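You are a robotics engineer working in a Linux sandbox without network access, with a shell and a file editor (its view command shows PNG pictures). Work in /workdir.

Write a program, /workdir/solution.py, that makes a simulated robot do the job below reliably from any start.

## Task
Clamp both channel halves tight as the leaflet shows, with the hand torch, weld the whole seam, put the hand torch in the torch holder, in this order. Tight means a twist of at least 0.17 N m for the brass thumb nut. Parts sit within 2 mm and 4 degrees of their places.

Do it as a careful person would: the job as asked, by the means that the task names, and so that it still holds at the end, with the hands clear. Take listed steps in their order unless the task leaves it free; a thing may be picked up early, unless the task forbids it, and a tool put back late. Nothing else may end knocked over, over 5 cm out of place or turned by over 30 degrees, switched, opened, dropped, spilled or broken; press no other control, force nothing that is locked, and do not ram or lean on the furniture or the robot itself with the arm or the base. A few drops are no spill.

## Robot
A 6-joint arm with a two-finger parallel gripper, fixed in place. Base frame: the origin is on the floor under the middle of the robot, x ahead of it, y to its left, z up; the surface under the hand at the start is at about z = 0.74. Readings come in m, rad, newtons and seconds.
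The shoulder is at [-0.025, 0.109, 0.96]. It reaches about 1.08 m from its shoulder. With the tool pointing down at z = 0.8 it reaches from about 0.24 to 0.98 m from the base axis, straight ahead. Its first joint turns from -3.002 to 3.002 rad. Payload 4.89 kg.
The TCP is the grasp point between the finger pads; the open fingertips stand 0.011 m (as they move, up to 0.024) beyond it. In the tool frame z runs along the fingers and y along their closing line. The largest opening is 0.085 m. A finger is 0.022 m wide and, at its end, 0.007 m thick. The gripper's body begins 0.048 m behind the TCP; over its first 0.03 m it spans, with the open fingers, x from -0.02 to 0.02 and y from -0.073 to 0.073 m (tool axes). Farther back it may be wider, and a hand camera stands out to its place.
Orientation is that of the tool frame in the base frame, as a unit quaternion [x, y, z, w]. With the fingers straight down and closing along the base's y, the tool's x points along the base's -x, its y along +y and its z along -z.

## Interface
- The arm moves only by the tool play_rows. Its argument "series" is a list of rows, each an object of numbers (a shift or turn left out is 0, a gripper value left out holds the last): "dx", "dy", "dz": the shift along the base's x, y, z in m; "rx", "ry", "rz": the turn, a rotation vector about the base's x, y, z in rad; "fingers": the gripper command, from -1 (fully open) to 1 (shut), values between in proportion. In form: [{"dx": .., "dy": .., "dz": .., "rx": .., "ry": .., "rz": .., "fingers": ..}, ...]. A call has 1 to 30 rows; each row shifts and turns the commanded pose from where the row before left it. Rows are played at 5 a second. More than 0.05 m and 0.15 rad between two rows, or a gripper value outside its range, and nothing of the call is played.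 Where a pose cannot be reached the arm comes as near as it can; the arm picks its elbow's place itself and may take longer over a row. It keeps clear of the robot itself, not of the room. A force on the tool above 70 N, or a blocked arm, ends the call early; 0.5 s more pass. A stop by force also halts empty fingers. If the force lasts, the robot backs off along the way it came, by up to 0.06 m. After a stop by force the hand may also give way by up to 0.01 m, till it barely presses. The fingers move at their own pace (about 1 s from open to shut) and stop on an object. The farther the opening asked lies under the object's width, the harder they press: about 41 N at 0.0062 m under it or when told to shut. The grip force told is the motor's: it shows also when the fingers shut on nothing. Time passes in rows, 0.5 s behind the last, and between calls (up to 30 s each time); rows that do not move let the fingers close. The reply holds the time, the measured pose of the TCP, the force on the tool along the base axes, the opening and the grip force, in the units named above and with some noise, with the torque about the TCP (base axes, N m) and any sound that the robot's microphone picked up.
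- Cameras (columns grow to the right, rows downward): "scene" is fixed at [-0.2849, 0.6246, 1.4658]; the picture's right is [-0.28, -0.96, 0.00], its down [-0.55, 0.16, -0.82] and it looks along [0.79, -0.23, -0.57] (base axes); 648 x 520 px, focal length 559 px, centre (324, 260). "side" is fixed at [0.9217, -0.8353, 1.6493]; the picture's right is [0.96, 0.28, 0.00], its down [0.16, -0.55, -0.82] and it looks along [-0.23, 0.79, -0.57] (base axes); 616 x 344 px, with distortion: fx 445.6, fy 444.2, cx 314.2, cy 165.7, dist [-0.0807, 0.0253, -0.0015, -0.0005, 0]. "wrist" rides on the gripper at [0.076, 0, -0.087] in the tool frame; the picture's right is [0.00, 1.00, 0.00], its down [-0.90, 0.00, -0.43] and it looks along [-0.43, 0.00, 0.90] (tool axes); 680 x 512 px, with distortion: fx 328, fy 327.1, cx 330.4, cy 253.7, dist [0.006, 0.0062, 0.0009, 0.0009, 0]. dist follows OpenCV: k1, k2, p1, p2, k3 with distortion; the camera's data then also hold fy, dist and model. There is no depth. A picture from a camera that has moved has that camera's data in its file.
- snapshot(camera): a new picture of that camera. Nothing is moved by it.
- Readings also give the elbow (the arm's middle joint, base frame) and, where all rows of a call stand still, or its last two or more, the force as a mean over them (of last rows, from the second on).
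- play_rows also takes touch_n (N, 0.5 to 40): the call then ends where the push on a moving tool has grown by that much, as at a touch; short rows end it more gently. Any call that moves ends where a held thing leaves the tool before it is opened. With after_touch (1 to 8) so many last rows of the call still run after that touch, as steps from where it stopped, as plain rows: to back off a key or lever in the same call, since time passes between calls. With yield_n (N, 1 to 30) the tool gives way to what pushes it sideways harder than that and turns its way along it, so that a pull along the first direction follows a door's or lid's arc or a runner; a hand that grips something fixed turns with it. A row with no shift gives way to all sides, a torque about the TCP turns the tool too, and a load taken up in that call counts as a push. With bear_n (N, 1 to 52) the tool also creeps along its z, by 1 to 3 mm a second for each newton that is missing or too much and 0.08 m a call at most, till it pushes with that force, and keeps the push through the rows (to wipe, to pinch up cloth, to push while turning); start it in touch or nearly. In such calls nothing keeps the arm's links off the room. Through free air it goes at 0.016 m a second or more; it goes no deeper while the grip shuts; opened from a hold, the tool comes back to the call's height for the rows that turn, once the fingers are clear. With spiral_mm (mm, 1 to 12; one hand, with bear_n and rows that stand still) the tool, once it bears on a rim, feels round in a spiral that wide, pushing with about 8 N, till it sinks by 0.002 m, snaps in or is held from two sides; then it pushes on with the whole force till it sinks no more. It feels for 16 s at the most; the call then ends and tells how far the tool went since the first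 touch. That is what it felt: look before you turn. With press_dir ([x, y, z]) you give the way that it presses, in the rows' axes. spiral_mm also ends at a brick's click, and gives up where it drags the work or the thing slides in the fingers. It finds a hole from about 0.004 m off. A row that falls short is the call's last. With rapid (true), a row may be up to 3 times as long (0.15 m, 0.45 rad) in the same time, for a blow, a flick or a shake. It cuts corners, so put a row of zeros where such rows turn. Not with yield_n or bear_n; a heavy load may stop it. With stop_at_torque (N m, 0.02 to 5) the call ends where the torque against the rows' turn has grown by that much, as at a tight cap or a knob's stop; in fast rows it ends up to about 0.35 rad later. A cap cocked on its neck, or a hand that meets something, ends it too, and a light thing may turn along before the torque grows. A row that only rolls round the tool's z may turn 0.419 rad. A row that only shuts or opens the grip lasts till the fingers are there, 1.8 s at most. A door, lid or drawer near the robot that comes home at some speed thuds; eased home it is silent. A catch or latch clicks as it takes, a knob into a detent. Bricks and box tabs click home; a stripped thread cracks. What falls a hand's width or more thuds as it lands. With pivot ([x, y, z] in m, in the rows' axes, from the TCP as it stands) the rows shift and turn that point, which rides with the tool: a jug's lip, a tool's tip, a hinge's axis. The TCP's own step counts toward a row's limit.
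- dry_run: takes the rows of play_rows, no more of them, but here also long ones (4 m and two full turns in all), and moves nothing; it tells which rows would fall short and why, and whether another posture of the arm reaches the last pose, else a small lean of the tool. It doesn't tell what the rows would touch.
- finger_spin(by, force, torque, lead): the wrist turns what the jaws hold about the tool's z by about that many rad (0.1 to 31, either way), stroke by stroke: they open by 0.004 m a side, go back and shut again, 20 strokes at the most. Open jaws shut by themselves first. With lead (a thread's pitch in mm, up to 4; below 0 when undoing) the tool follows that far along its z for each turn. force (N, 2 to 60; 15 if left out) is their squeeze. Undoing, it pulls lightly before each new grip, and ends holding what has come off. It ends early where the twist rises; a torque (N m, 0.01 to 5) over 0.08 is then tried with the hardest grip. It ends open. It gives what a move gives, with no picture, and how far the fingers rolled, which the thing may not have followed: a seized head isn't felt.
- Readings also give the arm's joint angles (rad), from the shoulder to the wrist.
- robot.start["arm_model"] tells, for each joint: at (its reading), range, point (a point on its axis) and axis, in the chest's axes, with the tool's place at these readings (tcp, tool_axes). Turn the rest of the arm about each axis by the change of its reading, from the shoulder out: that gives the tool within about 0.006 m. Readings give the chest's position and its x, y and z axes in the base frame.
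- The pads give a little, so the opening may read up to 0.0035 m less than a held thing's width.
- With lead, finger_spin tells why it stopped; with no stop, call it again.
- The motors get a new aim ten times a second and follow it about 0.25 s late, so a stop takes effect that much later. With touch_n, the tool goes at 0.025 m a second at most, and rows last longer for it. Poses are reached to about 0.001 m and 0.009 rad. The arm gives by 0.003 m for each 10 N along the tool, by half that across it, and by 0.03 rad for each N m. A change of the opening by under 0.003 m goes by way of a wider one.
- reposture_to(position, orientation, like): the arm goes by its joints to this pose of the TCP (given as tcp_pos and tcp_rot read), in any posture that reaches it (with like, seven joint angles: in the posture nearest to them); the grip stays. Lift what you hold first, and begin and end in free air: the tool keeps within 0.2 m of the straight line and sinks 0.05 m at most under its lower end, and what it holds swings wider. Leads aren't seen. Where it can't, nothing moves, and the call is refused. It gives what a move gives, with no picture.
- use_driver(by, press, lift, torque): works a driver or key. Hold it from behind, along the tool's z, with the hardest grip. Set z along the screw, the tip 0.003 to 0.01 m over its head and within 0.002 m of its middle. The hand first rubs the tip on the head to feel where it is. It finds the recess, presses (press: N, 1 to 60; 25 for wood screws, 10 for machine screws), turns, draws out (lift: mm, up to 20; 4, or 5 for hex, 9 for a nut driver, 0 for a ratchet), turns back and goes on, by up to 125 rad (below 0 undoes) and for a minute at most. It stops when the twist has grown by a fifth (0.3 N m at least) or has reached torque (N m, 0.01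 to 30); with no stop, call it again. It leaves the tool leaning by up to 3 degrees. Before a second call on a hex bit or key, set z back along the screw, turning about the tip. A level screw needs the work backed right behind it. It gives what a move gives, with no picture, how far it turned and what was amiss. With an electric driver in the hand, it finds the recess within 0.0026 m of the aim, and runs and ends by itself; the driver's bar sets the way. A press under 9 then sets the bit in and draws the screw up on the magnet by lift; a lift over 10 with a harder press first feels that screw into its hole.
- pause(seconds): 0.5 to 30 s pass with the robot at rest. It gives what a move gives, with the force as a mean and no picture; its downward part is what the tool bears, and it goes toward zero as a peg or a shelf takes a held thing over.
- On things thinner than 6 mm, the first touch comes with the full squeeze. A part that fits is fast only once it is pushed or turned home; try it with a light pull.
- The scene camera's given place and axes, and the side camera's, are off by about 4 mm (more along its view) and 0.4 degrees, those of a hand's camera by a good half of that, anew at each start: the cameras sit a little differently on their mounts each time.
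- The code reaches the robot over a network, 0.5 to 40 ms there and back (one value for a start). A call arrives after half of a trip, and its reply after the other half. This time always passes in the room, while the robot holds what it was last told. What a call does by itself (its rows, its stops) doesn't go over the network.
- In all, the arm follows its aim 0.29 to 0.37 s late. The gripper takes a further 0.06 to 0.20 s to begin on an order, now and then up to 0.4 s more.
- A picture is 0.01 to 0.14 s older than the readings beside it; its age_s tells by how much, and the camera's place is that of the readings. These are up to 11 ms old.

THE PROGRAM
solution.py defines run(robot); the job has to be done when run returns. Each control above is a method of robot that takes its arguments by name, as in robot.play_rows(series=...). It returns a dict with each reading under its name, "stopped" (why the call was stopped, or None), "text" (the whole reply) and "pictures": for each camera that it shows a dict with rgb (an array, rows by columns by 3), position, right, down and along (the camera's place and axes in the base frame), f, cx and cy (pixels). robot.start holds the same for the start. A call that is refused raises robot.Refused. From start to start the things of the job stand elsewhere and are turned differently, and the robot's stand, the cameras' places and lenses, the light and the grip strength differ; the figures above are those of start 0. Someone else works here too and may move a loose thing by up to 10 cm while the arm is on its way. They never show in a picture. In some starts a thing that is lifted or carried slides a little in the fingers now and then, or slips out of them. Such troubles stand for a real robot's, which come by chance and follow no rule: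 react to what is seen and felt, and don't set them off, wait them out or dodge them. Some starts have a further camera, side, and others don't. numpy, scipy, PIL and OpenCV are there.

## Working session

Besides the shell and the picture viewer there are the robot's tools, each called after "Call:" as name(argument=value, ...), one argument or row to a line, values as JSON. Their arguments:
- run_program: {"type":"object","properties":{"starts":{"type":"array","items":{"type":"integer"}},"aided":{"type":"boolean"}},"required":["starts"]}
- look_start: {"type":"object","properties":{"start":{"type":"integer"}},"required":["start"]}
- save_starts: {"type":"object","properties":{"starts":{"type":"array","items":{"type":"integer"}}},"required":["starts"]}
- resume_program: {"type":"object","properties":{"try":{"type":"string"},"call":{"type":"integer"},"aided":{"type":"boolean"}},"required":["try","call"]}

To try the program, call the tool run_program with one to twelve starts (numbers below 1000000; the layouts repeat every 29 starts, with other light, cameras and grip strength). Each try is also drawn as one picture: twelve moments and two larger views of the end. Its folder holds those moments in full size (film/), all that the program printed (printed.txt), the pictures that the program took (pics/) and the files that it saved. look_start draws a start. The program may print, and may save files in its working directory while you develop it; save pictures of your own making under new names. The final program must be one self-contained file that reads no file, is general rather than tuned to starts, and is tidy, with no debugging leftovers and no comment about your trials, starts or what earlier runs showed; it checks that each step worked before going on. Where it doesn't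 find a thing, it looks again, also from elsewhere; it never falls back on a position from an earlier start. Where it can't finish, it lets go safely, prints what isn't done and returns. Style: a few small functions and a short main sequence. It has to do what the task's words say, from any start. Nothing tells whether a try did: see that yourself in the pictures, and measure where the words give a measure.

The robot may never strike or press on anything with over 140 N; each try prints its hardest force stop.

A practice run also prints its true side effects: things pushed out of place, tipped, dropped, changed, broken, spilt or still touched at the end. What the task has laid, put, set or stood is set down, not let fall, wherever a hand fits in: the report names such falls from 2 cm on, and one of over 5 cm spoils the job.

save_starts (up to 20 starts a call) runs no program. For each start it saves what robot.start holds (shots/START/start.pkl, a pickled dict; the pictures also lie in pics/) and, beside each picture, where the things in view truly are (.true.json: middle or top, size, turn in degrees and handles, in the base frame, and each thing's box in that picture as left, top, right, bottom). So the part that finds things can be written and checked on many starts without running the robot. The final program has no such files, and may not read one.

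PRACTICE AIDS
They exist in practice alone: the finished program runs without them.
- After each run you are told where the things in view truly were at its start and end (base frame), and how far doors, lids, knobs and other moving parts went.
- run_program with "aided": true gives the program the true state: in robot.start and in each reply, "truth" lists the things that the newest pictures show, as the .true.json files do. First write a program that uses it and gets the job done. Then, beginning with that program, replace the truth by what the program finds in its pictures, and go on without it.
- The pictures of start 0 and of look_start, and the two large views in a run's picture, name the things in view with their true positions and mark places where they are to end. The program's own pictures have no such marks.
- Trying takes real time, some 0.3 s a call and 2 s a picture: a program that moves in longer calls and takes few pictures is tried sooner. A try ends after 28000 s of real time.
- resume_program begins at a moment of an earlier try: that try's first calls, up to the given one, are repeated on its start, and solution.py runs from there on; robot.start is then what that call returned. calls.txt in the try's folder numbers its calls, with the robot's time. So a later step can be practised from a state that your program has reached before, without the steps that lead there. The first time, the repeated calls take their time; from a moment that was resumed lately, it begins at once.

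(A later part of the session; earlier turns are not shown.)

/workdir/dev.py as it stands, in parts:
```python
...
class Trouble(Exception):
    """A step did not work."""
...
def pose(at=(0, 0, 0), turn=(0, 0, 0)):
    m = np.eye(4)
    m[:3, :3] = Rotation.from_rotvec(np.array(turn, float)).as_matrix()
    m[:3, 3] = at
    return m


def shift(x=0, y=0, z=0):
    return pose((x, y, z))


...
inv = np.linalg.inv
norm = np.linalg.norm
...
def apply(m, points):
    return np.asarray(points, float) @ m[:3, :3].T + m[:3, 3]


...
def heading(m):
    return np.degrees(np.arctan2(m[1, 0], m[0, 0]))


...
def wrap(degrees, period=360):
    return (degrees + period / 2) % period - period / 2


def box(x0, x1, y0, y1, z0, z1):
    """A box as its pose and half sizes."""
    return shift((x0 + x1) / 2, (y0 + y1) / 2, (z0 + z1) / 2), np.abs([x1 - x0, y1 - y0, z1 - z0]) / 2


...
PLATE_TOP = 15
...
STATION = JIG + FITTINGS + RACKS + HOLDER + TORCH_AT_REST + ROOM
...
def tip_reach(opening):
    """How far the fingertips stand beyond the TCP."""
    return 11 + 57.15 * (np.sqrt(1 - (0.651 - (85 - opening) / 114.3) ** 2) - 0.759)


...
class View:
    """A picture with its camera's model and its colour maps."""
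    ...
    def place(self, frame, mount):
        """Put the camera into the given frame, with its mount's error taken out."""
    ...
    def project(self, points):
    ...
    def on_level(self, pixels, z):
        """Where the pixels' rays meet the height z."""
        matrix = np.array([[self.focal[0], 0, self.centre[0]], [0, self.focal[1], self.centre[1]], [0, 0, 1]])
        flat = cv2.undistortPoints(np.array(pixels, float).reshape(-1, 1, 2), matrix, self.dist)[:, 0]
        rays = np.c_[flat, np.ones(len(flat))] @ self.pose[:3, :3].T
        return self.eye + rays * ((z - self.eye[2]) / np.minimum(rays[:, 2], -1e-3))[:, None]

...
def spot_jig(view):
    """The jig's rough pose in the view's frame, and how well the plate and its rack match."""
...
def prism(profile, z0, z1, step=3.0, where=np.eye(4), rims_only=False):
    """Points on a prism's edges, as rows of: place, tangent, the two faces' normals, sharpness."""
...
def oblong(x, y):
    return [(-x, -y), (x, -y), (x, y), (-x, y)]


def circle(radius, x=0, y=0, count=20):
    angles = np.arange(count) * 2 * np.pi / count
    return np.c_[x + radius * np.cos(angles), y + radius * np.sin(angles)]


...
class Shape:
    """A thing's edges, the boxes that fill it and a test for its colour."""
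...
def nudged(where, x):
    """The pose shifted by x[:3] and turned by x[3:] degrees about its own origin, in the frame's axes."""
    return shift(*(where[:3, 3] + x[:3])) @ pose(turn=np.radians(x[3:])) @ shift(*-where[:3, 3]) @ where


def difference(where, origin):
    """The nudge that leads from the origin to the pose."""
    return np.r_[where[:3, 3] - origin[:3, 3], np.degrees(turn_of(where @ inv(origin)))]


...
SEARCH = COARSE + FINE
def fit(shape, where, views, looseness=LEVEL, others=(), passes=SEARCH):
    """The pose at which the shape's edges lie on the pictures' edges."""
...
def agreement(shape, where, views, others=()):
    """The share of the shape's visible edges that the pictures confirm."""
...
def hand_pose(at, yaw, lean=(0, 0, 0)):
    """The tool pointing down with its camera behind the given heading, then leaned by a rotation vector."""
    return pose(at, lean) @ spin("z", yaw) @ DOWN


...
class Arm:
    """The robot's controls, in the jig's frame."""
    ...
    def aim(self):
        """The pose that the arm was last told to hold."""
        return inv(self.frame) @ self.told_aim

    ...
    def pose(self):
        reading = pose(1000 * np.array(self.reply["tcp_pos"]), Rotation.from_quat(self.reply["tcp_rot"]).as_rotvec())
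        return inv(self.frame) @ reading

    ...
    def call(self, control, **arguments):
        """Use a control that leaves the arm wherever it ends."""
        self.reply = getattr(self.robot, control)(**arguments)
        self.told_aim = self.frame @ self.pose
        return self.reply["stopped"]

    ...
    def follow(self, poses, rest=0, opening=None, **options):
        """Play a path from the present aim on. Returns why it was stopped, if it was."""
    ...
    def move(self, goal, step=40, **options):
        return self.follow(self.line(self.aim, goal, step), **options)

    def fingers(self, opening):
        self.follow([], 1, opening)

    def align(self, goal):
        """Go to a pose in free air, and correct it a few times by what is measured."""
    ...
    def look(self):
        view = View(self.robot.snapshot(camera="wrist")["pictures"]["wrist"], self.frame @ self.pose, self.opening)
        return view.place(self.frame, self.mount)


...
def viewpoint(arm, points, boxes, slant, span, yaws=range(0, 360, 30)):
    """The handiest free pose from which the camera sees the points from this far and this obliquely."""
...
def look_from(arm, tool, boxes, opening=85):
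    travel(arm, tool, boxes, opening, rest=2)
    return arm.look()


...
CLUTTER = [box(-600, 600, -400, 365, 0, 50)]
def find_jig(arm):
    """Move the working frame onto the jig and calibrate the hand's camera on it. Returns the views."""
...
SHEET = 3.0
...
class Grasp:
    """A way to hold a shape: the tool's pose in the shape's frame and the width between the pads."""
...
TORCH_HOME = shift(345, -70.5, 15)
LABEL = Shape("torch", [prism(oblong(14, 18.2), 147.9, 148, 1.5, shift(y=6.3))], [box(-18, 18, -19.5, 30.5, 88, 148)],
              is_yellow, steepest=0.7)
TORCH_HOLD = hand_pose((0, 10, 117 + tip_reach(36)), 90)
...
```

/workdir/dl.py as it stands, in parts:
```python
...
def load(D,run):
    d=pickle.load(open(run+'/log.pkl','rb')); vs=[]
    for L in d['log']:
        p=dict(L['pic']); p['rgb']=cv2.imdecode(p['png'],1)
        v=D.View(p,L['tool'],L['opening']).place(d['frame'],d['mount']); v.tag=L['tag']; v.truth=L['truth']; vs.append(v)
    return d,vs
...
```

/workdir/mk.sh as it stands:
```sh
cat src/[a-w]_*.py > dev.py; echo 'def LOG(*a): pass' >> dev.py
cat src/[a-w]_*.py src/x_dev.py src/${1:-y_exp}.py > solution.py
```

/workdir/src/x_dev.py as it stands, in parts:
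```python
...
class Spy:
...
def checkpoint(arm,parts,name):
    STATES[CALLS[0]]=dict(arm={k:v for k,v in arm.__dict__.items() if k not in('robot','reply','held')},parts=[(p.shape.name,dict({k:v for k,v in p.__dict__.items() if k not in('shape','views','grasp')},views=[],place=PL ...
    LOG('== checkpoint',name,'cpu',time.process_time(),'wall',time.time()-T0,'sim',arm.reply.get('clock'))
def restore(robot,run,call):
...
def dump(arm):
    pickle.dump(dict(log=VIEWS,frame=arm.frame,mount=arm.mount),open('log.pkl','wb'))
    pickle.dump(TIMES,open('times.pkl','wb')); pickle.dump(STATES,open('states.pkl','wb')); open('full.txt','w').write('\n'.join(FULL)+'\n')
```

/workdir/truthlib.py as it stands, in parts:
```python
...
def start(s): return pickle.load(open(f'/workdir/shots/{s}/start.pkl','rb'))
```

```bash
cd /workdir && python3 - <<'EOF'
import json,glob
f=sorted(glob.glob('shots/14/pics/*scene*.true.json')+glob.glob('shots/14/*scene*.true.json'))
print(f)
d=json.load(open(f[0]))
for t in (d if isinstance(d,list) else d['things']):
    if 'torch' in t['name'] or 'weld' in t['name']: print(t)
EOF
cat show.py; ls v pics | head -50; ls runs/003_start4/pics runs/004_start4/pics | head -80 | tr '\n' ' '
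```

```text
['shots/14/pics/000_scene.true.json']
{'name': 'hand torch', 'centre': [0.786, 0.156, 0.829], 'size': [0.036, 0.182, 0.148], 'yaw': -45.0, 'tilt': 0, 'foot_top_z': [0.755, 0.903], 'box': [342, 141, 417, 179]}
{'name': 'torch holder', 'top': [0.771, 0.141, 0.747], 'size': [0.072, 0.19], 'yaw': -45.0}
import sys,glob,pickle,cv2,numpy as np
run=glob.glob(f'runs/{sys.argv[1]}*')[0]; d=pickle.load(open(run+'/log.pkl','rb')); want=[int(a) for a in sys.argv[3:]]
ims=[]
for L in d['log']:
    if L['tag'][0] in want:
        im=cv2.imdecode(L['pic']['png'],1)[:,:,::-1].copy(); cv2.putText(im,str(L['tag']),(4,20),0,0.7,(0,255,255),2); ims.append(im)
cols=int(sys.argv[2])
while len(ims)%cols: ims.append(0*ims[0])
M=np.vstack([np.hstack(ims[i:i+cols]) for i in range(0,len(ims),cols)]); k=min(1,1400/M.shape[1])
cv2.imwrite('v/a.png',cv2.resize(M,None,fx=k,fy=k,interpolation=cv2.INTER_AREA))
print([L['tag'][0] for L in d['log']])
pics:

v:
a.png
b.png
o1.txt
o2.txt
t3.txt
runs/003_start4/pics: 000_scene.json 000_scene.png 000_side.json 000_side.png 000_wrist.json 000_wrist.png 004_wrist.json 004_wrist.png 006_wrist.json 006_wrist.png 008_wrist.json 008_wrist.png 010_wrist.json 010_wrist.png 013_wrist.json 013_wrist.png 015_wrist.json 015_wrist.png 017_wrist.json 017_wrist.png 020_wrist.json 020_wrist.png 022_wrist.json 022_wrist.png 024_wrist.json 024_wrist.png 027_wrist.json 027_wrist.png 029_wrist.json 029_wrist.png 031_wrist.json 031_wrist.png 034_wrist.json 034_wrist.png  runs/004_start4/pics: 000_scene.json 000_scene.png 000_side.json 000_side.png 000_wrist.json 000_wrist.png 003_wrist.json 003_wrist.png 006_wrist.json 006_wrist.png 008_wrist.json 008_wrist.png 011_wrist.json 011_wrist.png 014_wrist.json 014_wrist.png 016_wrist.json 016_wrist.png 019_wrist.json 019_wrist.png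 021_wrist.json 021_wrist.png 024_wrist.json 024_wrist.png 026_wrist.json 026_wrist.png 029_wrist.json 029_wrist.png 031_wrist.json 031_wrist.png 034_wrist.json 034_wrist.png 036_wrist.json 036_wrist.png 039_wrist.json 039_wrist.png 041_wrist.json 041_wrist.png 043_wrist.json 043_wrist.png 046_wrist.json 046_wrist.png 048_wrist.json 
```

```bash
cd /workdir && cat > src/y_tmp.py <<'EOF'
def run(robot):
    robot=Spy(robot); arm=Arm(robot); parts=[]
    def tell(s,n=4):
        o=[]
        for i in range(n): arm.call('pause',seconds=0.5); o.append(np.r_[arm.force,np.array(arm.reply['moment'])@arm.frame[:3,:3]])
        arm.look(); t=[t for t in VIEWS[-1]['truth'] if t['name']=='hand torch']
        print(s,CALLS[0],np.mean(o,0),arm.opening,arm.reply['grasp_force'],arm.pose[:3,3],[(apply(inv(arm.frame),1e3*np.array(t['centre'])),t['yaw'],t['tilt']) for t in t])
    try:
        find_jig(arm); boxes=STATION+CLUTTER
        checkpoint(arm,parts,'jig')
        for yaws,slant in (([0],15),([90],12),([45],30)):
            try: look_from(arm,viewpoint(arm,TORCH_HOME[:3,3]+np.array([[0,0,0],[0,0,148],[0,100,130.]]),boxes,slant,200,yaws),boxes)
            except Trouble as e: print(e)
        tool=TORCH_HOME@TORCH_HOLD
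        v=look_from(arm,tool@shift(z=-60),boxes,60)
        w=fit(LABEL,TORCH_HOME,[v]); print('label',difference(w,TORCH_HOME),agreement(LABEL,w,[v]))
        tool=w@TORCH_HOLD
        arm.align(tool@shift(z=-36)); print(arm.move(tool,5,touch_n=10)); tell('open')
        arm.fingers(0); tell('shut'); checkpoint(arm,parts,'gripped')
        print(arm.move(shift(z=10)@arm.aim,3,rest=1)); tell('up10')
        print(arm.move(shift(z=100)@arm.aim,10,rest=1)); tell('up110')
        print(arm.move(hand_pose((84,10,arm.aim[2,3]),90),20,rest=1)); tell('over')
        print(arm.move(hand_pose((84,10,arm.aim[2,3]-70),90),20,rest=1)); tell('low')
        print(arm.move(hand_pose((-84,10,arm.aim[2,3]),90),6,rest=1)); tell('far')
        print(arm.move(shift(z=70)@arm.aim,20))
        print(arm.move(shift(z=110)@tool,20,rest=1)); tell('back')
        print(arm.move(shift(z=-3)@tool,4,touch_n=5)); tell('down')
        arm.fingers(60); arm.move(shift(z=60)@arm.aim,15,rest=1); tell('end',1)
    finally: dump(arm)
EOF
sh mk.sh y_tmp
```

```text
(no output)
```

Call:
run_program(
  starts=[14],
  aided=true,
)

```text
start 14: the program ran to its end; ended at 117 s after 84 calls; force stops 0; side effects: none; picture: runs/014_start14/film.png
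truly, at the start (base frame, m): copper backing bar middle [0.637, 0.495, 0.757], turned -45.0 degrees; side stop middle [0.482, 0.291, 0.751], turned 132.0 degrees; steel channel half middle [0.269, 0.457, 0.756], turned 69.0 degrees; blue hold-down bar middle [0.388, 0.643, 0.758], turned -45.0 degrees; side stop middle [0.682, 0.007, 0.751], turned -112.0 degrees; steel channel half middle [0.345, 0.575, 0.756], turned -45.0 degrees; blue hold-down bar middle [0.425, 0.679, 0.758], turned -45.0 degrees; brass thumb nut middle [0.495, 0.225, 0.749], turned -32.0 degrees; brass thumb nut middle [0.554, 0.133, 0.749], turned 62.0 degrees; brass thumb nut middle [0.368, 0.377, 0.749], turned 158.0 degrees; brass thumb nut middle [0.862, 0.108, 0.749], turned -57.0 degrees; hand torch middle [0.786, 0.156, 0.829], turned -45.0 degrees; seam jig middle [0.541, 0.399, 0.759], turned -45.0 degrees; torch holder top [0.771, 0.141, 0.747], turned -45.0 degrees
truly, at the end (base frame, m): copper backing bar middle [0.637, 0.495, 0.757], turned -45.0 degrees; side stop middle [0.482, 0.291, 0.751], turned 132.0 degrees; steel channel half middle [0.269, 0.457, 0.756], turned 69.0 degrees; blue hold-down bar middle [0.388, 0.643, 0.758], turned -45.0 degrees; side stop middle [0.682, 0.007, 0.751], turned -112.0 degrees; steel channel half middle [0.345, 0.575, 0.756], turned -45.0 degrees; blue hold-down bar middle [0.425, 0.679, 0.758], turned -45.0 degrees; brass thumb nut middle [0.495, 0.225, 0.749], turned -32.0 degrees; brass thumb nut middle [0.554, 0.133, 0.749], turned 62.0 degrees; brass thumb nut middle [0.368, 0.377, 0.749], turned 158.0 degrees; brass thumb nut middle [0.862, 0.108, 0.749], turned -57.0 degrees; hand torch middle [0.785, 0.157, 0.829], turned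 -45.0 degrees; seam jig middle [0.541, 0.399, 0.759], turned -45.0 degrees; torch holder top [0.771, 0.141, 0.747], turned -45.0 degrees; hand torch cable middle [0.851, 0.388, 0.773]
label [-0.38 -0.26  0.    0.    0.   -0.04] 0.9510641020714372
None
open 31 [ 0.07 -0.02  0.09  0.02 -0.    0.  ] 60.5 0.0 [344.46 -60.83 155.62] [(array([345.05,   0.07,  88.5 ]), -45.0, 0)]
shut 37 [-0.65 -0.42  0.39  0.08  0.04  0.01] 36.0 26.7 [344.25 -60.9  155.72] [(array([344.34,  -0.64,  88.51]), -45.0, 0)]
None
up10 43 [-0.11  0.1  -5.08 -0.21  0.01  0.02] 36.0 26.4 [343.96 -61.16 165.62] [(array([343.62,  -1.32,  98.51]), -45.0, 0)]
None
up110 49 [-0.27  0.08 -5.35 -0.28 -0.02  0.05] 36.0 27.0 [344.83 -60.63 264.62] [(array([344.28,  -1.86, 194.51]), -45.0, 2)]
None
over 55 [ 0.38 -0.65 -4.6  -0.17 -0.09 -0.12] 36.0 26.3 [ 83.75  10.08 265.54] [(array([ 83.41,  68.35, 194.23]), -45.0, 3)]
None
low 61 [ 1.02 -0.87 -3.53  0.01 -0.13 -0.22] 36.0 26.7 [ 84.35   9.95 194.14] [(array([ 83.45,  68.23, 124.23]), -45.0, 3)]
None
far 67 [ 0.3  -0.72 -4.27 -0.07 -0.1  -0.11] 36.0 26.9 [-83.87   9.31 195.75] [(array([-84.84,  66.95, 124.14]), -45.0, 3)]
None
None
back 74 [-0.57 -0.11 -5.42 -0.26  0.04  0.08] 36.0 26.4 [343.41 -60.06 264.91] [(array([342.86,  -1.85, 194.51]), -45.0, 3)]
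stopped in row 29: the force on the tool changed by as much as was asked; the commanded pose now lies on the row's line, as far along as the tool got
down 80 [ 0.28 -0.41 -2.53  0.14  0.04  0.03] 36.0 26.9 [343.33 -60.97 156.72] [(array([343.63,   0.07,  88.5 ]), -45.0, 0)]
end 84 [-0.17 -0.13 -0.08  0.03 -0.    0.01] 60.900000000000006 0.0 [343.16 -62.13 216.42] [(array([343.63,   0.07,  88.5 ]), -45.0, 0)]
```

```bash
cd /workdir; python3 show.py 014 3 15 17 19 21 49 61; cp v/a.png v/b.png
```

```text
[3, 5, 7, 9, 11, 13, 15, 17, 19, 21, 31, 37, 43, 49, 55, 61, 67, 74, 80, 84]
```

View /workdir/v/a.png

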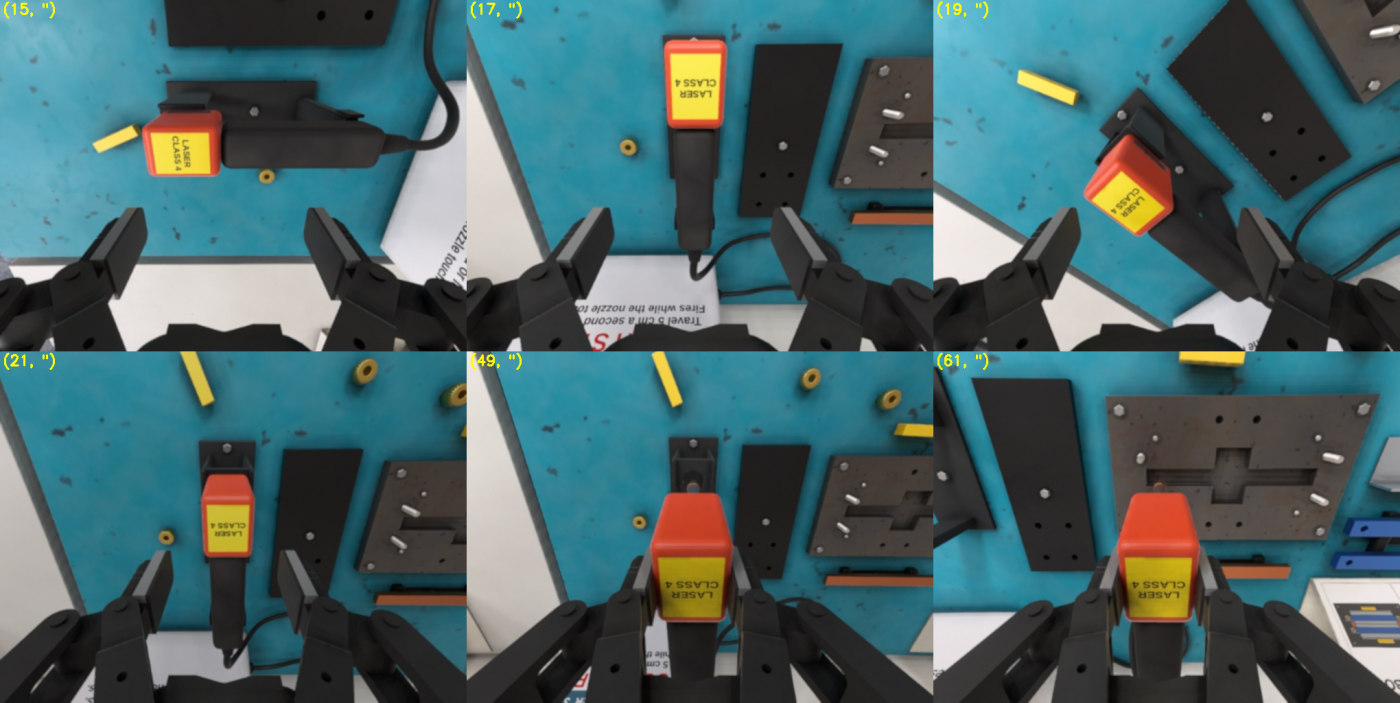

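View /workdir/runs/014_start14/film.png

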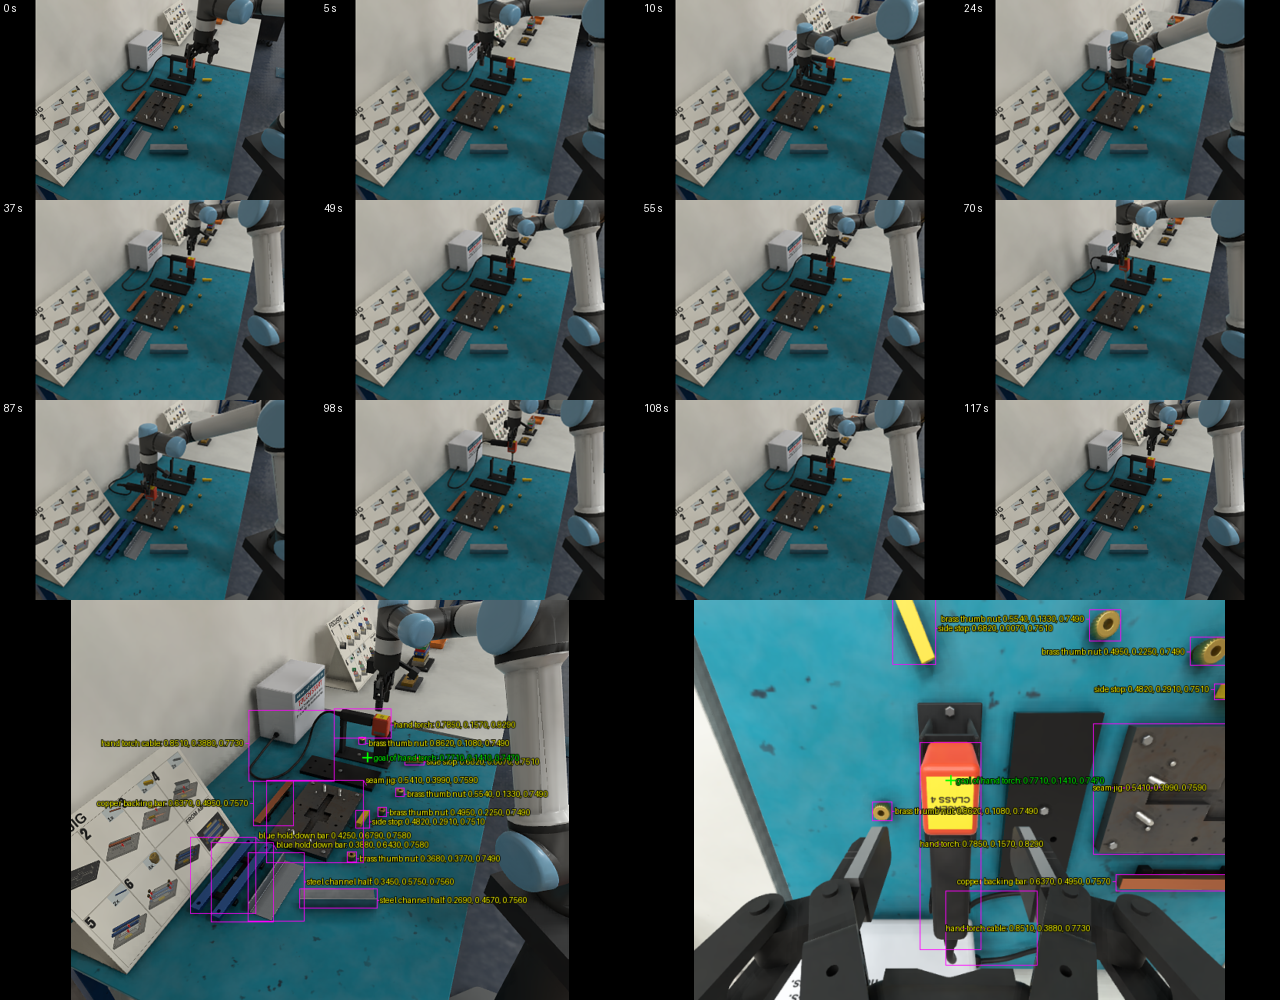

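```bash
cd /workdir && cat > src/y_tmp.py <<'EOF'
def run(robot):
    robot=Spy(robot); arm,parts=restore(robot,'014_start14',13)
    def tell(s,n=3):
        o=[]
        for i in range(n): arm.call('pause',seconds=0.5); o.append(np.r_[arm.force,np.array(arm.reply['moment'])@arm.frame[:3,:3]])
        arm.look(); t=[t for t in VIEWS[-1]['truth'] if t['name']=='hand torch']
        print(s,CALLS[0],np.mean(o,0),arm.opening,(arm.pose@inv(HOLD))[:3,3],[(apply(inv(arm.frame),1e3*np.array(t['centre'])),t['yaw'],t['tilt']) for t in t])
    HOLD=hand_pose((0,21,116),90,(np.radians(20),0,0))@shift(z=-tip_reach(36))
    try:
        boxes=STATION+CLUTTER
        tool=TORCH_HOME@HOLD
        v=look_from(arm,tool@shift(z=-60),boxes,60)
        w=fit(LABEL,TORCH_HOME,[v]); print('label',difference(w,TORCH_HOME),agreement(LABEL,w,[v]))
        tool=w@HOLD
        arm.align(tool@shift(z=-42)); print(arm.move(tool,5,touch_n=10)); tell('open',1)
        arm.fingers(0); tell('shut',1)
        print(arm.move(shift(z=100)@arm.aim,10,rest=1)); tell('up100')
        print(arm.move(shift(60,-55,115)@HOLD,20,rest=1)); tell('over')
        print(arm.move(shift(60,-55,25)@HOLD,10,rest=1)); tell('low')
        down=dict(press_dir=[0,0,-1])
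        print(arm.move(shift(60,-55,12)@HOLD,1,touch_n=2)); tell('touch')
        print(arm.follow([],5,bear_n=4,**down)); tell('bear')
        print(arm.follow([],5,bear_n=4,**down)); tell('bear2')
        print(arm.move(shift(-120)@arm.aim,6,bear_n=4,**down)); print(arm.reply['text'][-300:]); tell('far')
        print(arm.move(shift(z=10)@arm.aim,5,rest=1)); tell('lifted')
        print(arm.move(shift(z=90)@arm.aim,20))
        print(arm.move(shift(z=100)@tool,20,rest=1)); tell('back')
        print(arm.move(shift(z=-3)@tool,4,touch_n=5)); tell('down',1)
        arm.fingers(60); arm.move(arm.aim@shift(z=-60),15,rest=1); tell('end',1)
    finally: dump(arm)
EOF
sh mk.sh y_tmp
```

```text
(no output)
```

Call:
resume_program(
  try="014_start14",
  call=13,
  aided=true,
)

```text
start 14: the program ran to its end; ended at 104 s after 62 calls; force stops 0; side effects: none; picture: runs/015_start14/film.png
truly, at the start (base frame, m): copper backing bar middle [0.637, 0.495, 0.757], turned -45.0 degrees; side stop middle [0.482, 0.291, 0.751], turned 132.0 degrees; steel channel half middle [0.269, 0.457, 0.756], turned 69.0 degrees; blue hold-down bar middle [0.388, 0.643, 0.758], turned -45.0 degrees; side stop middle [0.682, 0.007, 0.751], turned -112.0 degrees; steel channel half middle [0.345, 0.575, 0.756], turned -45.0 degrees; blue hold-down bar middle [0.425, 0.679, 0.758], turned -45.0 degrees; brass thumb nut middle [0.495, 0.225, 0.749], turned -32.0 degrees; brass thumb nut middle [0.554, 0.133, 0.749], turned 62.0 degrees; brass thumb nut middle [0.368, 0.377, 0.749], turned 158.0 degrees; brass thumb nut middle [0.862, 0.108, 0.749], turned -57.0 degrees; hand torch middle [0.786, 0.156, 0.829], turned -45.0 degrees; seam jig middle [0.541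, 0.399, 0.759], turned -45.0 degrees; torch holder top [0.771, 0.141, 0.747], turned -45.0 degrees
truly, at the end (base frame, m): copper backing bar middle [0.637, 0.495, 0.757], turned -45.0 degrees; side stop middle [0.482, 0.291, 0.751], turned 132.0 degrees; steel channel half middle [0.269, 0.457, 0.756], turned 69.0 degrees; blue hold-down bar middle [0.388, 0.643, 0.758], turned -45.0 degrees; side stop middle [0.682, 0.007, 0.751], turned -112.0 degrees; steel channel half middle [0.345, 0.575, 0.756], turned -45.0 degrees; blue hold-down bar middle [0.425, 0.679, 0.758], turned -45.0 degrees; brass thumb nut middle [0.495, 0.225, 0.749], turned -32.0 degrees; brass thumb nut middle [0.554, 0.133, 0.749], turned 62.0 degrees; brass thumb nut middle [0.368, 0.377, 0.749], turned 158.0 degrees; brass thumb nut middle [0.862, 0.108, 0.749], turned -57.0 degrees; hand torch middle [0.785, 0.156, 0.829], turned -45.0 degrees; seam jig middle [0.541, 0.399, 0.759], turned -45.0 degrees; torch holder top [0.771, 0.141, 0.747], turned -45.0 degrees; hand torch cable middle [0.853, 0.391, 0.773]
label [ 0.13 -0.15  0.    0.   -0.    0.06] 0.9469072791310068
None
open 19 [ 0.03 -0.06  0.18  0.02  0.02  0.05] 60.3 [345.24 -71.14  16.11] [(array([345.05,   0.07,  88.5 ]), -45.0, 0)]
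shut 22 [-0.24  0.07  0.14  0.08 -0.01 -0.02] 36.0 [345.1  -71.14  16.21] [(array([345.05,   0.07,  88.5 ]), -45.0, 0)]
None
up100 27 [-0.26 -0.   -5.54 -0.25 -0.    0.04] 36.0 [345.44 -70.89 115.62] [(array([344.99,   0.25, 187.5 ]), -45.0, 0)]
None
over 32 [ 0.51 -0.41 -4.89 -0.17 -0.05 -0.14] 36.0 [ 60.24 -55.38 114.29] [(array([ 60.04,  15.33, 187.32]), -45.0, 0)]
None
low 37 [ 0.95 -1.15 -3.3   0.08 -0.13 -0.26] 36.0 [ 60.17 -55.15  26.06] [(array([60.09, 15.17, 99.32]), -45.0, 1)]
stopped in row 15: the force on the tool changed by as much as was asked; the commanded pose now lies on the row's line, as far along as the tool got
touch 42 [ 0.59 -1.38 -3.1   0.12 -0.1  -0.22] 36.0 [ 59.1  -55.51  16.43] [(array([59.39, 15.86, 90.32]), -45.0, 1)]
None
bear 47 [ 0.23 -1.02 -0.26  0.11 -0.06 -0.2 ] 36.0 [ 59.07 -55.    16.22] [(array([59.39, 15.86, 90.32]), -45.0, 1)]
None
bear2 52 [-0.24 -0.3   2.54  0.14 -0.04 -0.21] 36.0 [ 59.03 -55.11  16.21] [(array([59.39, 15.86, 90.32]), -45.0, 1)]
None
er_width: 0.036
grasp_force: 27.3
joint angles: [0.518, 0.267, 0.0, 2.103, 2.709, 1.484, -0.257]
elbow: [0.153, 0.0644, 1.3724]
joints allow a turn about the tool's z of: [3.316, -2.793]
chest position: [-0.0001, -0.0001, 0.9598]
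chest axes: [[1.0, 0.0, 0.0], [0.0, 1.0, 0.0001], [0.0, -0.0001, 1.0]]
far 57 [ 1.38 -1.3  -0.22 -0.12 -0.25 -0.11] 36.0 [-59.48 -55.83  16.05] [(array([-59.41,  15.95,  89.25]), -45.0, 1)]
None
lifted 62 [ 0.16 -0.75 -4.2  -0.05 -0.07 -0.12] 36.0 [-60.93 -54.8   24.22] [(array([-60.12,  16.67,  97.25]), -45.0, 1)]
None
None
back 68 [-0.49  0.2  -5.78 -0.25  0.02  0.13] 36.0 [345.18 -71.9  115.4 ] [(array([345.7 ,  -0.45, 188.51]), -45.0, 1)]
stopped in row 26: the force on the tool changed by as much as was asked; the commanded pose now lies on the row's line, as far along as the tool got
down 71 [-0.05 -0.41 -4.57 -0.09  0.05 -0.01] 36.0 [344.26 -72.01  16.73] [(array([344.34,  -0.63,  89.51]), -45.0, 0)]
end 75 [ 0.05 -0.18 -0.11  0.01 -0.   -0.02] 61.0 [344.56 -92.63  71.57] [(array([344.34,  -0.64,  88.51]), -45.0, 0)]
```

```bash
cd /workdir; python3 show.py 015 3 15 22 27 37 47 57
```

```text
[15, 19, 22, 27, 32, 37, 42, 47, 52, 57, 62, 68, 71, 75]
```

View /workdir/v/a.png

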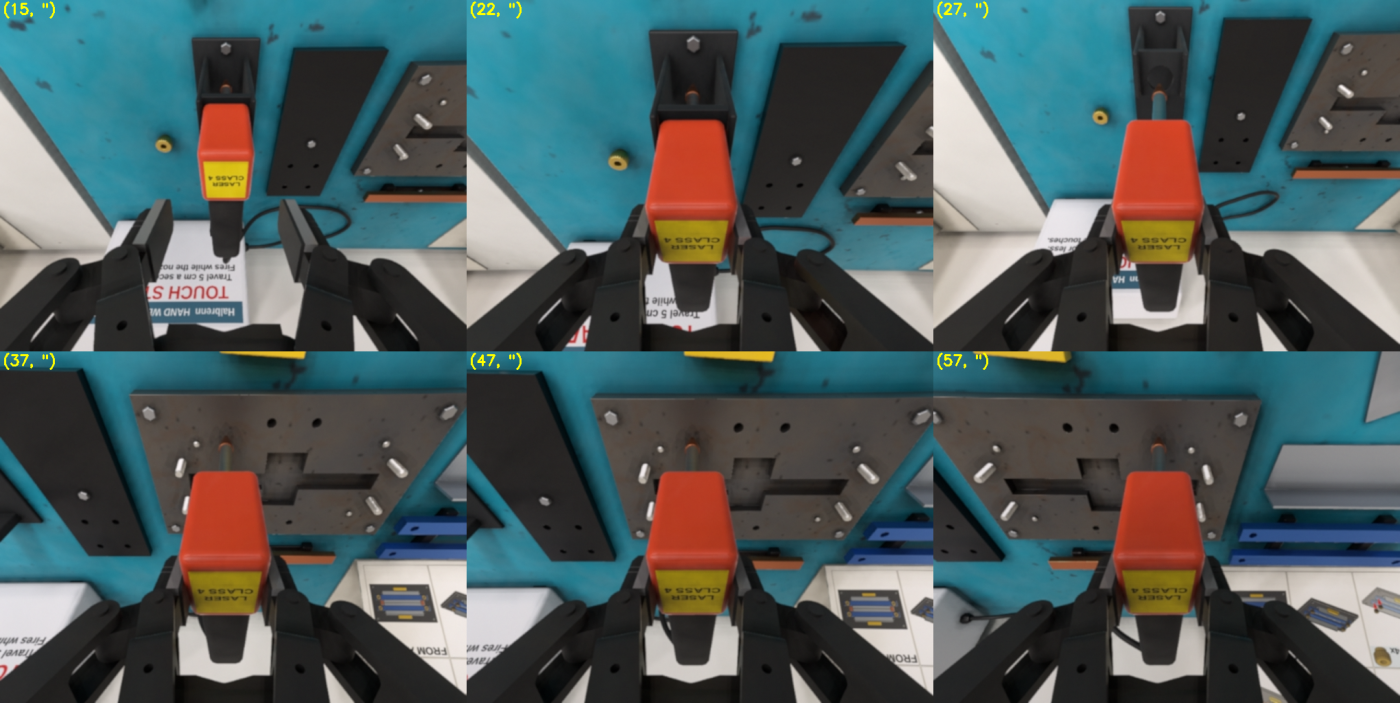

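```bash
cd /workdir && sh mk.sh y_tmp && cat > t11.py <<'EOF'
from dev import *
import pickle
np.set_printoptions(precision=2,suppress=True,linewidth=200)
d=pickle.load(open('runs/015_start14/log.pkl','rb'))
HOLD=hand_pose((0,21,116),90,(np.radians(20),0,0))@shift(z=-tip_reach(36))
def view(c):
    L=[l for l in d['log'] if l['tag'][0]==c][0]; p=dict(L['pic']); p['rgb']=cv2.imdecode(p['png'],1)
    return View(p,L['tool'],L['opening']).place(d['frame'],d['mount'])
v0=view(22); grip=inv(v0.tool)@shift(.1,-.15)@TORCH_HOME
out=[]
for c in (22,27,57):
    v=view(c); w=v.tool@grip; K=9
    cx,cy=v.project(w[:3,3]).round().astype(int); x0,y0=cx-25,cy-20
    im=cv2.resize(v.rgb[y0:y0+80,x0:x0+50].astype(np.uint8),None,fx=K,fy=K,interpolation=cv2.INTER_CUBIC)[:,:,::-1].copy()
    for z,r in ((0,0.2),(10,5),(20,5),(40,5)):
        for p in v.project(apply(w,np.c_[circle(r),np.full(20,z)])): cv2.circle(im,tuple(((p-(x0,y0)+.5)*K).astype(int)),1,(0,255,0),-1)
    for p in v.project(apply(w,[(x,-19.5,88) for x in range(-18,19,2)])): cv2.circle(im,tuple(((p-(x0,y0)+.5)*K).astype(int)),1,(0,255,0),-1)
    out.append(im)
cv2.imwrite('v/a.png',np.hstack(out))
EOF
python3 t11.py
```

```text
(no output)
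```

View /workdir/v/a.png

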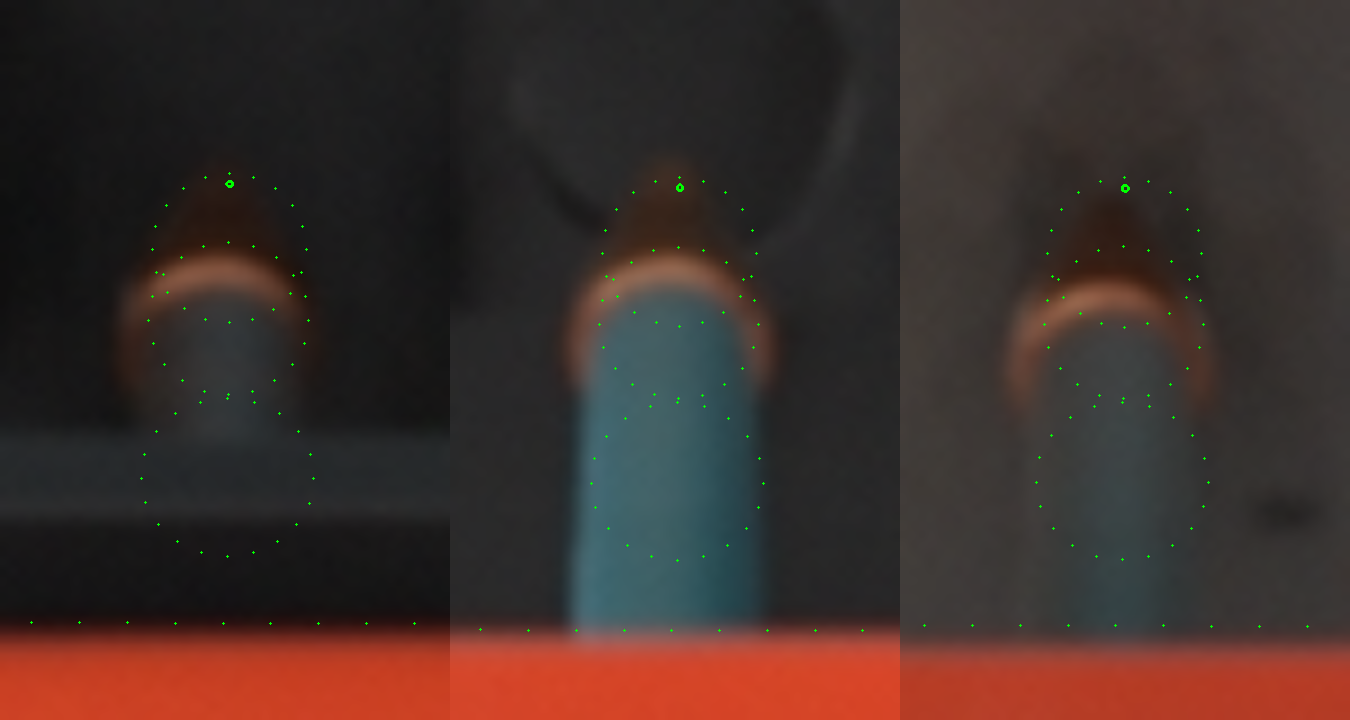

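```bash
cd /workdir && cat > src/j_weld.py <<'EOF'


# ---------------------------------------------------------------- welding

TORCH_HOME = shift(345, -70.5, 15)
TORCH_BODY = [box(-18, 18, -19.5, 30.5, 88, 148), box(-6, 6, -6, 6, 0, 88), box(-15, 15, 30, 165, 110, 143)]
TORCH = Shape("torch", [prism(oblong(14, 18.2), 147.9, 148, 1.5, shift(y=6.3))], TORCH_BODY, is_yellow, steepest=0.7)
TORCH_GRASP = Grasp(hand_pose((0, 21, 116), 90, (0.35, 0, 0)) @ shift(z=-tip_reach(36)), 36, 0)
LABEL, NOZZLE_RING = np.array([0, 6.3, 148]), np.array([0, -4.2, 23.5])
SEAM_END, SEAM_TOP = 85, PLATE_TOP + SHEET


def patch_near(view, colour, point, least, most):
    """The place, level with a point, of the nearest patch of this colour and size; None if there is none."""
    mask = (colour(view.rgb * view.gain) > 0.4).astype(np.uint8)
    _, _, stats, centres = cv2.connectedComponentsWithStats(mask)
    centres = centres[(stats[:, 4] > least) & (stats[:, 4] < most)]
    gaps = norm(centres - view.project(point), axis=1)
    return view.on_level(centres[gaps.argmin()], point[2])[0] if (gaps < 80).any() else None


def locate_torch(view, where):
    """The torch's pose near a guess: its place by the label on its head, its swing by the ring on its nozzle."""
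    label = patch_near(view, is_yellow, apply(where, LABEL), 500, 20000)
    if label is None:
        raise Trouble("the torch is not in sight")
    where = shift(*label - apply(where, LABEL)) @ where
    for _ in range(2):
        where = fit(TORCH, where, [view], np.array([9, 9, 9, 0.001, 0.001, 2]), (), SEARCH[1:])
        label, guess = apply(where, LABEL), apply(where, NOZZLE_RING)
        ring = patch_near(view, is_copper, guess, 12, 300)
        if ring is not None and norm(ring - guess) < 25:
            where = pose(label, np.cross(guess - label, ring - label) / norm(guess - label) ** 2) @ shift(*-label) @ where
    return where
EOF
sh mk.sh y_tmp; cat > t11.py <<'EOF'
from dev import *
import pickle
np.set_printoptions(precision=2,suppress=True,linewidth=200)
for run,cs,H in (('015',(15,22,27,32,37,47,57,62,68,71,75),TORCH_GRASP.hold),):
    d=pickle.load(open(f'runs/{run}_start14/log.pkl','rb'))
    for c in cs:
        L=[l for l in d['log'] if l['tag'][0]==c][0]; p=dict(L['pic']); p['rgb']=cv2.imdecode(p['png'],1)
        v=View(p,L['tool'],L['opening']).place(d['frame'],d['mount'])
        g=v.tool@inv(H) if L['opening']<40 else TORCH_HOME
        w=locate_torch(v,g); t=[t for t in L['truth'] if t['name']=='hand torch'][0]
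        ring=patch_near(v,is_copper,apply(w,NOZZLE_RING),12,300)
        errs=[difference(locate_torch(v,nudged(g@shift(0,21,130),np.array(x))@shift(0,-21,-130)),w) for x in ([0,0,5,6,0,0],[0,3,-3,-6,0,0],[0,-5,8,10,0,0])]
        print(c,difference(w,g),round(agreement(TORCH,w,[v]),2),'ring' if ring is not None else None,apply(w,[0,70.5,74])-apply(inv(d['frame']),1e3*np.array(t['centre'])),t['tilt'],np.abs(errs).max(0)[:4])
EOF
python3 t11.py
```

```text
15 [ 0.1  -1.56  1.43 -0.   -0.   -0.06] 0.0 None [ 0.12 -1.63  1.92] 0 [ 1.24 17.7   8.8  10.  ]
22 [ 1.52  0.07 -0.13  1.23 -0.46 -0.12] 0.0 ring [ 1.25 -2.06  2.84] 0 [0.29 0.67 4.87 3.63]
27 [ 0.39 -4.41  0.07  0.    0.    0.25] 0.0 None [ 0.62 -4.84  1.9 ] 0 [ 0.96 17.03  9.15 10.  ]
32 [ 2.9   0.73  0.01  1.62 -0.91 -0.31] 0.0 ring [ 2.47 -1.61  2.88] 0 [0.31 0.72 4.72 3.39]
37 [ 2.3   1.43 -0.07  1.75 -0.86 -0.11] 0.0 ring [ 1.37 -0.91  2.91] 1 [0.35 0.73 4.8  3.48]
47 [ 2.67  2.02 -0.07  2.25 -0.97 -0.4 ] 0.0 ring [ 1.38 -1.73  2.85] 1 [0.26 1.8  8.34 4.96]
57 [ 2.62  2.17 -0.12  1.79 -1.1  -0.19] 0.0 ring [ 0.79 -1.35  2.64] 1 [0.18 0.58 4.8  3.8 ]
62 [ 3.39  1.86 -0.09  1.8  -1.23 -0.63] 0.0 ring [ 1.52 -1.53  3.02] 1 [0.14 1.88 8.61 5.01]
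68 [ 0.47 -2.98  0.03  0.   -0.    0.08] 0.0 None [-0.27 -3.81  0.73] 1 [ 1.23 18.36  9.87 10.  ]
71 [ 2.18 -0.08  0.19  1.16 -0.74 -0.17] 0.0 ring [ 1.48 -2.2   2.5 ] 0 [0.21 0.83 5.63 4.72]
75 [-0.03 -2.23  1.46 -0.   -0.    0.23] 0.0 None [ 0.36 -1.6   1.96] 0 [ 1.46 17.15  8.7  10.  ]
```

```bash
cd /workdir && python3 - <<'EOF'
s=open('src/j_weld.py').read()
a=s.index('TORCH_BODY'); b=s.index('TORCH_GRASP')
s=s[:a]+'''LABEL = Shape("label", [prism(oblong(14, 18.2), 147.9, 148, 1.5, shift(y=6.3))], [box(-18, 18, -19.5, 30.5, 88, 148)],
              is_yellow, steepest=0.7)
TORCH = Shape("torch", [LABEL.edges], LABEL.solids + [box(-6, 6, -6, 6, 0, 88), box(-15, 15, 30, 165, 110, 143)], None)
'''+s[b:]
s=s.replace('LABEL, NOZZLE_RING = np.array([0, 6.3, 148]), np.array([0, -4.2, 23.5])','LABEL_MIDDLE, NOZZLE_RING = np.array([0, 6.3, 148]), np.array([0, -3.6, 23.5])')
a=s.index('def patch_near')
s=s[:a]+'''def patch_near(view, shown, point, least, most):
    """The middle, level with a point, of the map's nearest patch of this size; None if there is none."""
    count, labels, stats, centres = cv2.connectedComponentsWithStats((shown > 0).astype(np.uint8))
    gaps = norm(centres - view.project(point), axis=1) + 1e3 * ((stats[:, 4] < least) | (stats[:, 4] > most))
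    patch = cv2.moments(shown * (labels == gaps.argmin()))
    return view.on_level(np.array([patch["m10"], patch["m01"]]) / patch["m00"], point[2])[0] if gaps.min() < 80 else None


def locate_torch(view, where):
    """The torch's pose near a guess: its place by the label on its head, its swing by the ring on its nozzle."""
    rgb = cv2.blur(view.rgb * view.gain, (3, 3))
    copper = np.maximum(rgb[..., 0] - rgb[..., 1] - np.maximum(rgb[..., 1] - rgb[..., 2], 18), 0)
    label = patch_near(view, np.maximum(is_yellow(rgb) - 0.5, 0), apply(where, LABEL_MIDDLE), 500, 20000)
    if label is None:
        raise Trouble("the torch is not in sight")
    where = shift(*label - apply(where, LABEL_MIDDLE)) @ where
    for _ in range(3):
        where = fit(LABEL, where, [view], np.array([9, 9, 9, 0.001, 0.001, 2]), (), SEARCH[1:])
        label, guess = apply(where, [LABEL_MIDDLE, NOZZLE_RING])
        ring = patch_near(view, copper, guess, 20, 500)
        if ring is not None and norm(ring - guess) < 25:
            where = pose(label, np.cross(guess - label, ring - label) / norm(guess - label) ** 2) @ shift(*-label) @ where
    return where
'''
open('src/j_weld.py','w').write(s)
s=open('t11.py').read()
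s=s.replace("ring=patch_near(v,is_copper,apply(w,NOZZLE_RING),12,300)","ring=1").replace("agreement(TORCH","agreement(LABEL")
open('t11.py','w').write(s)
EOF
sh mk.sh y_tmp; python3 t11.py
```

```text
15 [ 0.99 -2.02  1.41 -0.17 -0.35 -0.1 ] 0.97 ring [ 0.6  -1.87  1.7 ] 0 [0.01 0.04 0.1  0.04]
22 [ 1.33 -0.83 -0.28  0.05 -0.38  0.24] 0.83 ring [ 0.72 -1.43  1.24] 0 [0.06 0.71 3.27 5.09]
27 [ 1.31 -1.03 -0.04  0.16 -0.38  0.23] 0.84 ring [ 1.08 -1.67  1.98] 0 [0.03 0.1  0.29 0.15]
32 [ 1.92 -0.16  0.02  0.42 -0.51 -0.1 ] 0.8 ring [ 1.76 -0.94  1.45] 0 [0.05 0.31 0.22 0.66]
37 [ 1.07  0.07 -0.01  0.46 -0.37  0.14] 0.82 ring [ 0.49 -0.57  1.42] 1 [18.57 17.28  3.57  5.55]
47 [ 1.65  1.06 -0.19  0.93 -0.57 -0.14] 0.85 ring [ 0.59 -0.94  1.16] 1 [17.11 14.67  2.77  4.67]
57 [ 1.88  1.3  -0.11  0.99 -0.81 -0.17] 0.85 ring [ 0.41 -1.16  1.71] 1 [0.07 0.67 1.13 2.73]
62 [ 2.71  0.9   0.02  0.96 -0.96 -0.39] 0.86 ring [ 0.91 -1.37  2.13] 1 [0.02 0.62 1.57 3.12]
68 [ 2.46  0.82 -0.06  0.83 -0.81 -0.22] 0.83 ring [ 1.04 -1.08  1.66] 1 [0.07 0.34 0.51 1.17]
71 [ 1.88 -0.99  0.06  0.02 -0.62  0.2 ] 0.82 ring [ 0.9  -1.63  0.97] 0 [0.   0.06 0.17 0.05]
75 [ 1.34 -2.37  1.45 -0.06 -0.55  0.05] 0.96 ring [ 1.24 -1.66  1.87] 0 [0.01 0.04 0.06 0.02]
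```

```bash
cd /workdir && ls shots | wc -l; cat truthlib.py; cat t8.py; cat > t12.py <<'EOF'
from dev import *
import pickle,glob,json,sys
from multiprocessing import Pool
def one(f):
    st=pickle.load(open(f,'rb')); n=f.split('/')[1]
    T=json.load(open(glob.glob(f'shots/{n}/pics/*scene.true.json')[0])); T=T if isinstance(T,list) else T['things']
    j=[t for t in T if t['name']=='seam jig'][0]
    o=[]
    for cam in ('scene','wrist'):
        v=View(st['pictures'][cam]).place(shift(z=740),np.zeros(6)); s,w=spot_jig(v)
        o+=[round(float(s),2),round(norm(w[:2,3]-1e3*np.array(j['centre'][:2]))),round(wrap(heading(w)-j['yaw']))]
    return n,o,round(j['centre'][2],3)
print(*Pool(4).map(one,sorted(glob.glob('shots/*/start.pkl'),key=lambda f:int(f.split('/')[1]))),sep='; ')
EOF
nproc; time python3 t12.py
```

```text
29
import json,pickle,glob,numpy as np
def truth(s):
    T={}
    for f in glob.glob(f'/workdir/shots/{s}/pics/*.true.json'):
        for t in json.load(open(f))['things']:
            T[(t['name'],tuple(t.get('centre',t.get('top'))))]=t
    return [T[k] for k in sorted(T)]
def start(s): return pickle.load(open(f'/workdir/shots/{s}/start.pkl','rb'))
import dev as D; from dev import *; from lay import layout; from truthlib import *; import time,sys
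np.set_printoptions(precision=1,suppress=True,linewidth=200)
class R: pass
def world(s):
    r=R(); r.start=start(s); arm=Arm(r); F,o=layout(s); arm.frame=F
    parts=[Part(sh,m@shift(z=4*(sh is STOP))@spin('y',t if sh is NUT else 0)) for sh,m,t in o]
    return arm,parts
if __name__=='__main__':
  for s in range(29):
    arm,parts=world(s); t0=time.time(); out=[]
    for p in parts:
        boxes=STATION+boxes_of(parts,p)
        g=next(options(arm,p,boxes,[g for g in GRASPS[p.shape] if g.square]),None)
        if g is None:
            g=next(options(arm,p,boxes,GRASPS[p.shape]),None)
            out.append(f"{p.shape.name}{p.at} "+('NONE' if g is None else f"lean {np.degrees(norm(yaw_and_lean(p.where@g[0].hold)[1])):.0f} w{g[0].width} o{g[1]}"))
        elif g[1]-g[0].width<9 or g[0].cost>5: out.append(f"({p.shape.name}{p.at} c{g[0].cost:.0f} o{g[1]})")
    print(s,round(time.time()-t0,1),*out)
2
('0', [0.91, 8, 0, 0.82, 7, 0], 0.759); ('1', [0.95, 8, 0, 0.71, 9, 0], 0.759); ('2', [0.86, 14, 0, 0.78, 7, 0], 0.759); ('3', [0.83, 10, 0, 0.8, 6, 0], 0.759); ('4', [0.91, 5, 0, 0.67, 16, -3], 0.759); ('5', [0.93, 14, 0, 0.77, 7, 0], 0.759); ('6', [0.94, 6, 0, 0.92, 1, 0], 0.759); ('7', [0.84, 5, 0, 0.81, 6, 0], 0.759); ('8', [0.91, 11, 0, 0.86, 0, 0], 0.759); ('9', [0.86, 5, 0, 0.91, 8, 0], 0.759); ('10', [0.91, 10, 0, 0.88, 0, -3], 0.759); ('11', [0.91, 10, 0, 0.63, 83, -87], 0.759); ('12', [0.93, 5, 0, 0.82, 5, 0], 0.759); ('13', [0.91, 11, 0, 0.75, 10, 0], 0.759); ('14', [0.95, 14, 0, 0.94, 1, 0], 0.759); ('15', [0.89, 11, 0, 0.58, 5, 0], 0.759); ('16', [0.93, 14, 0, 0.86, 9, 0], 0.759); ('17', [0.92, 16, 0, 0.71, 11, 0], 0.759); ('18', [0.91, 20, 0, 0.6, 0, -180], 0.759); ('19', [0.88, 10, 0, 0.85, 0, 0], 0.759); ('20', [0.94, 10, 0, 0.61, 18, -177], 0.759); ('21', [0.94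, 16, 0, 0.9, 5, 0], 0.759); ('22', [0.91, 10, 0, 0.88, 5, 0], 0.759); ('23', [0.95, 9, 0, 0.81, 6, 0], 0.759); ('24', [0.87, 9, 0, 0.91, 2, 0], 0.759); ('25', [0.87, 11, 0, 0.84, 6, 0], 0.759); ('26', [0.92, 7, 0, 0.59, 58, 63], 0.759); ('27', [0.9, 11, 0, 0.84, 8, -3], 0.759); ('28', [0.92, 8, 0, 0.72, 7, 0], 0.759)
real	1m35.944s
user	3m7.846s
sys	0m0.904s
```

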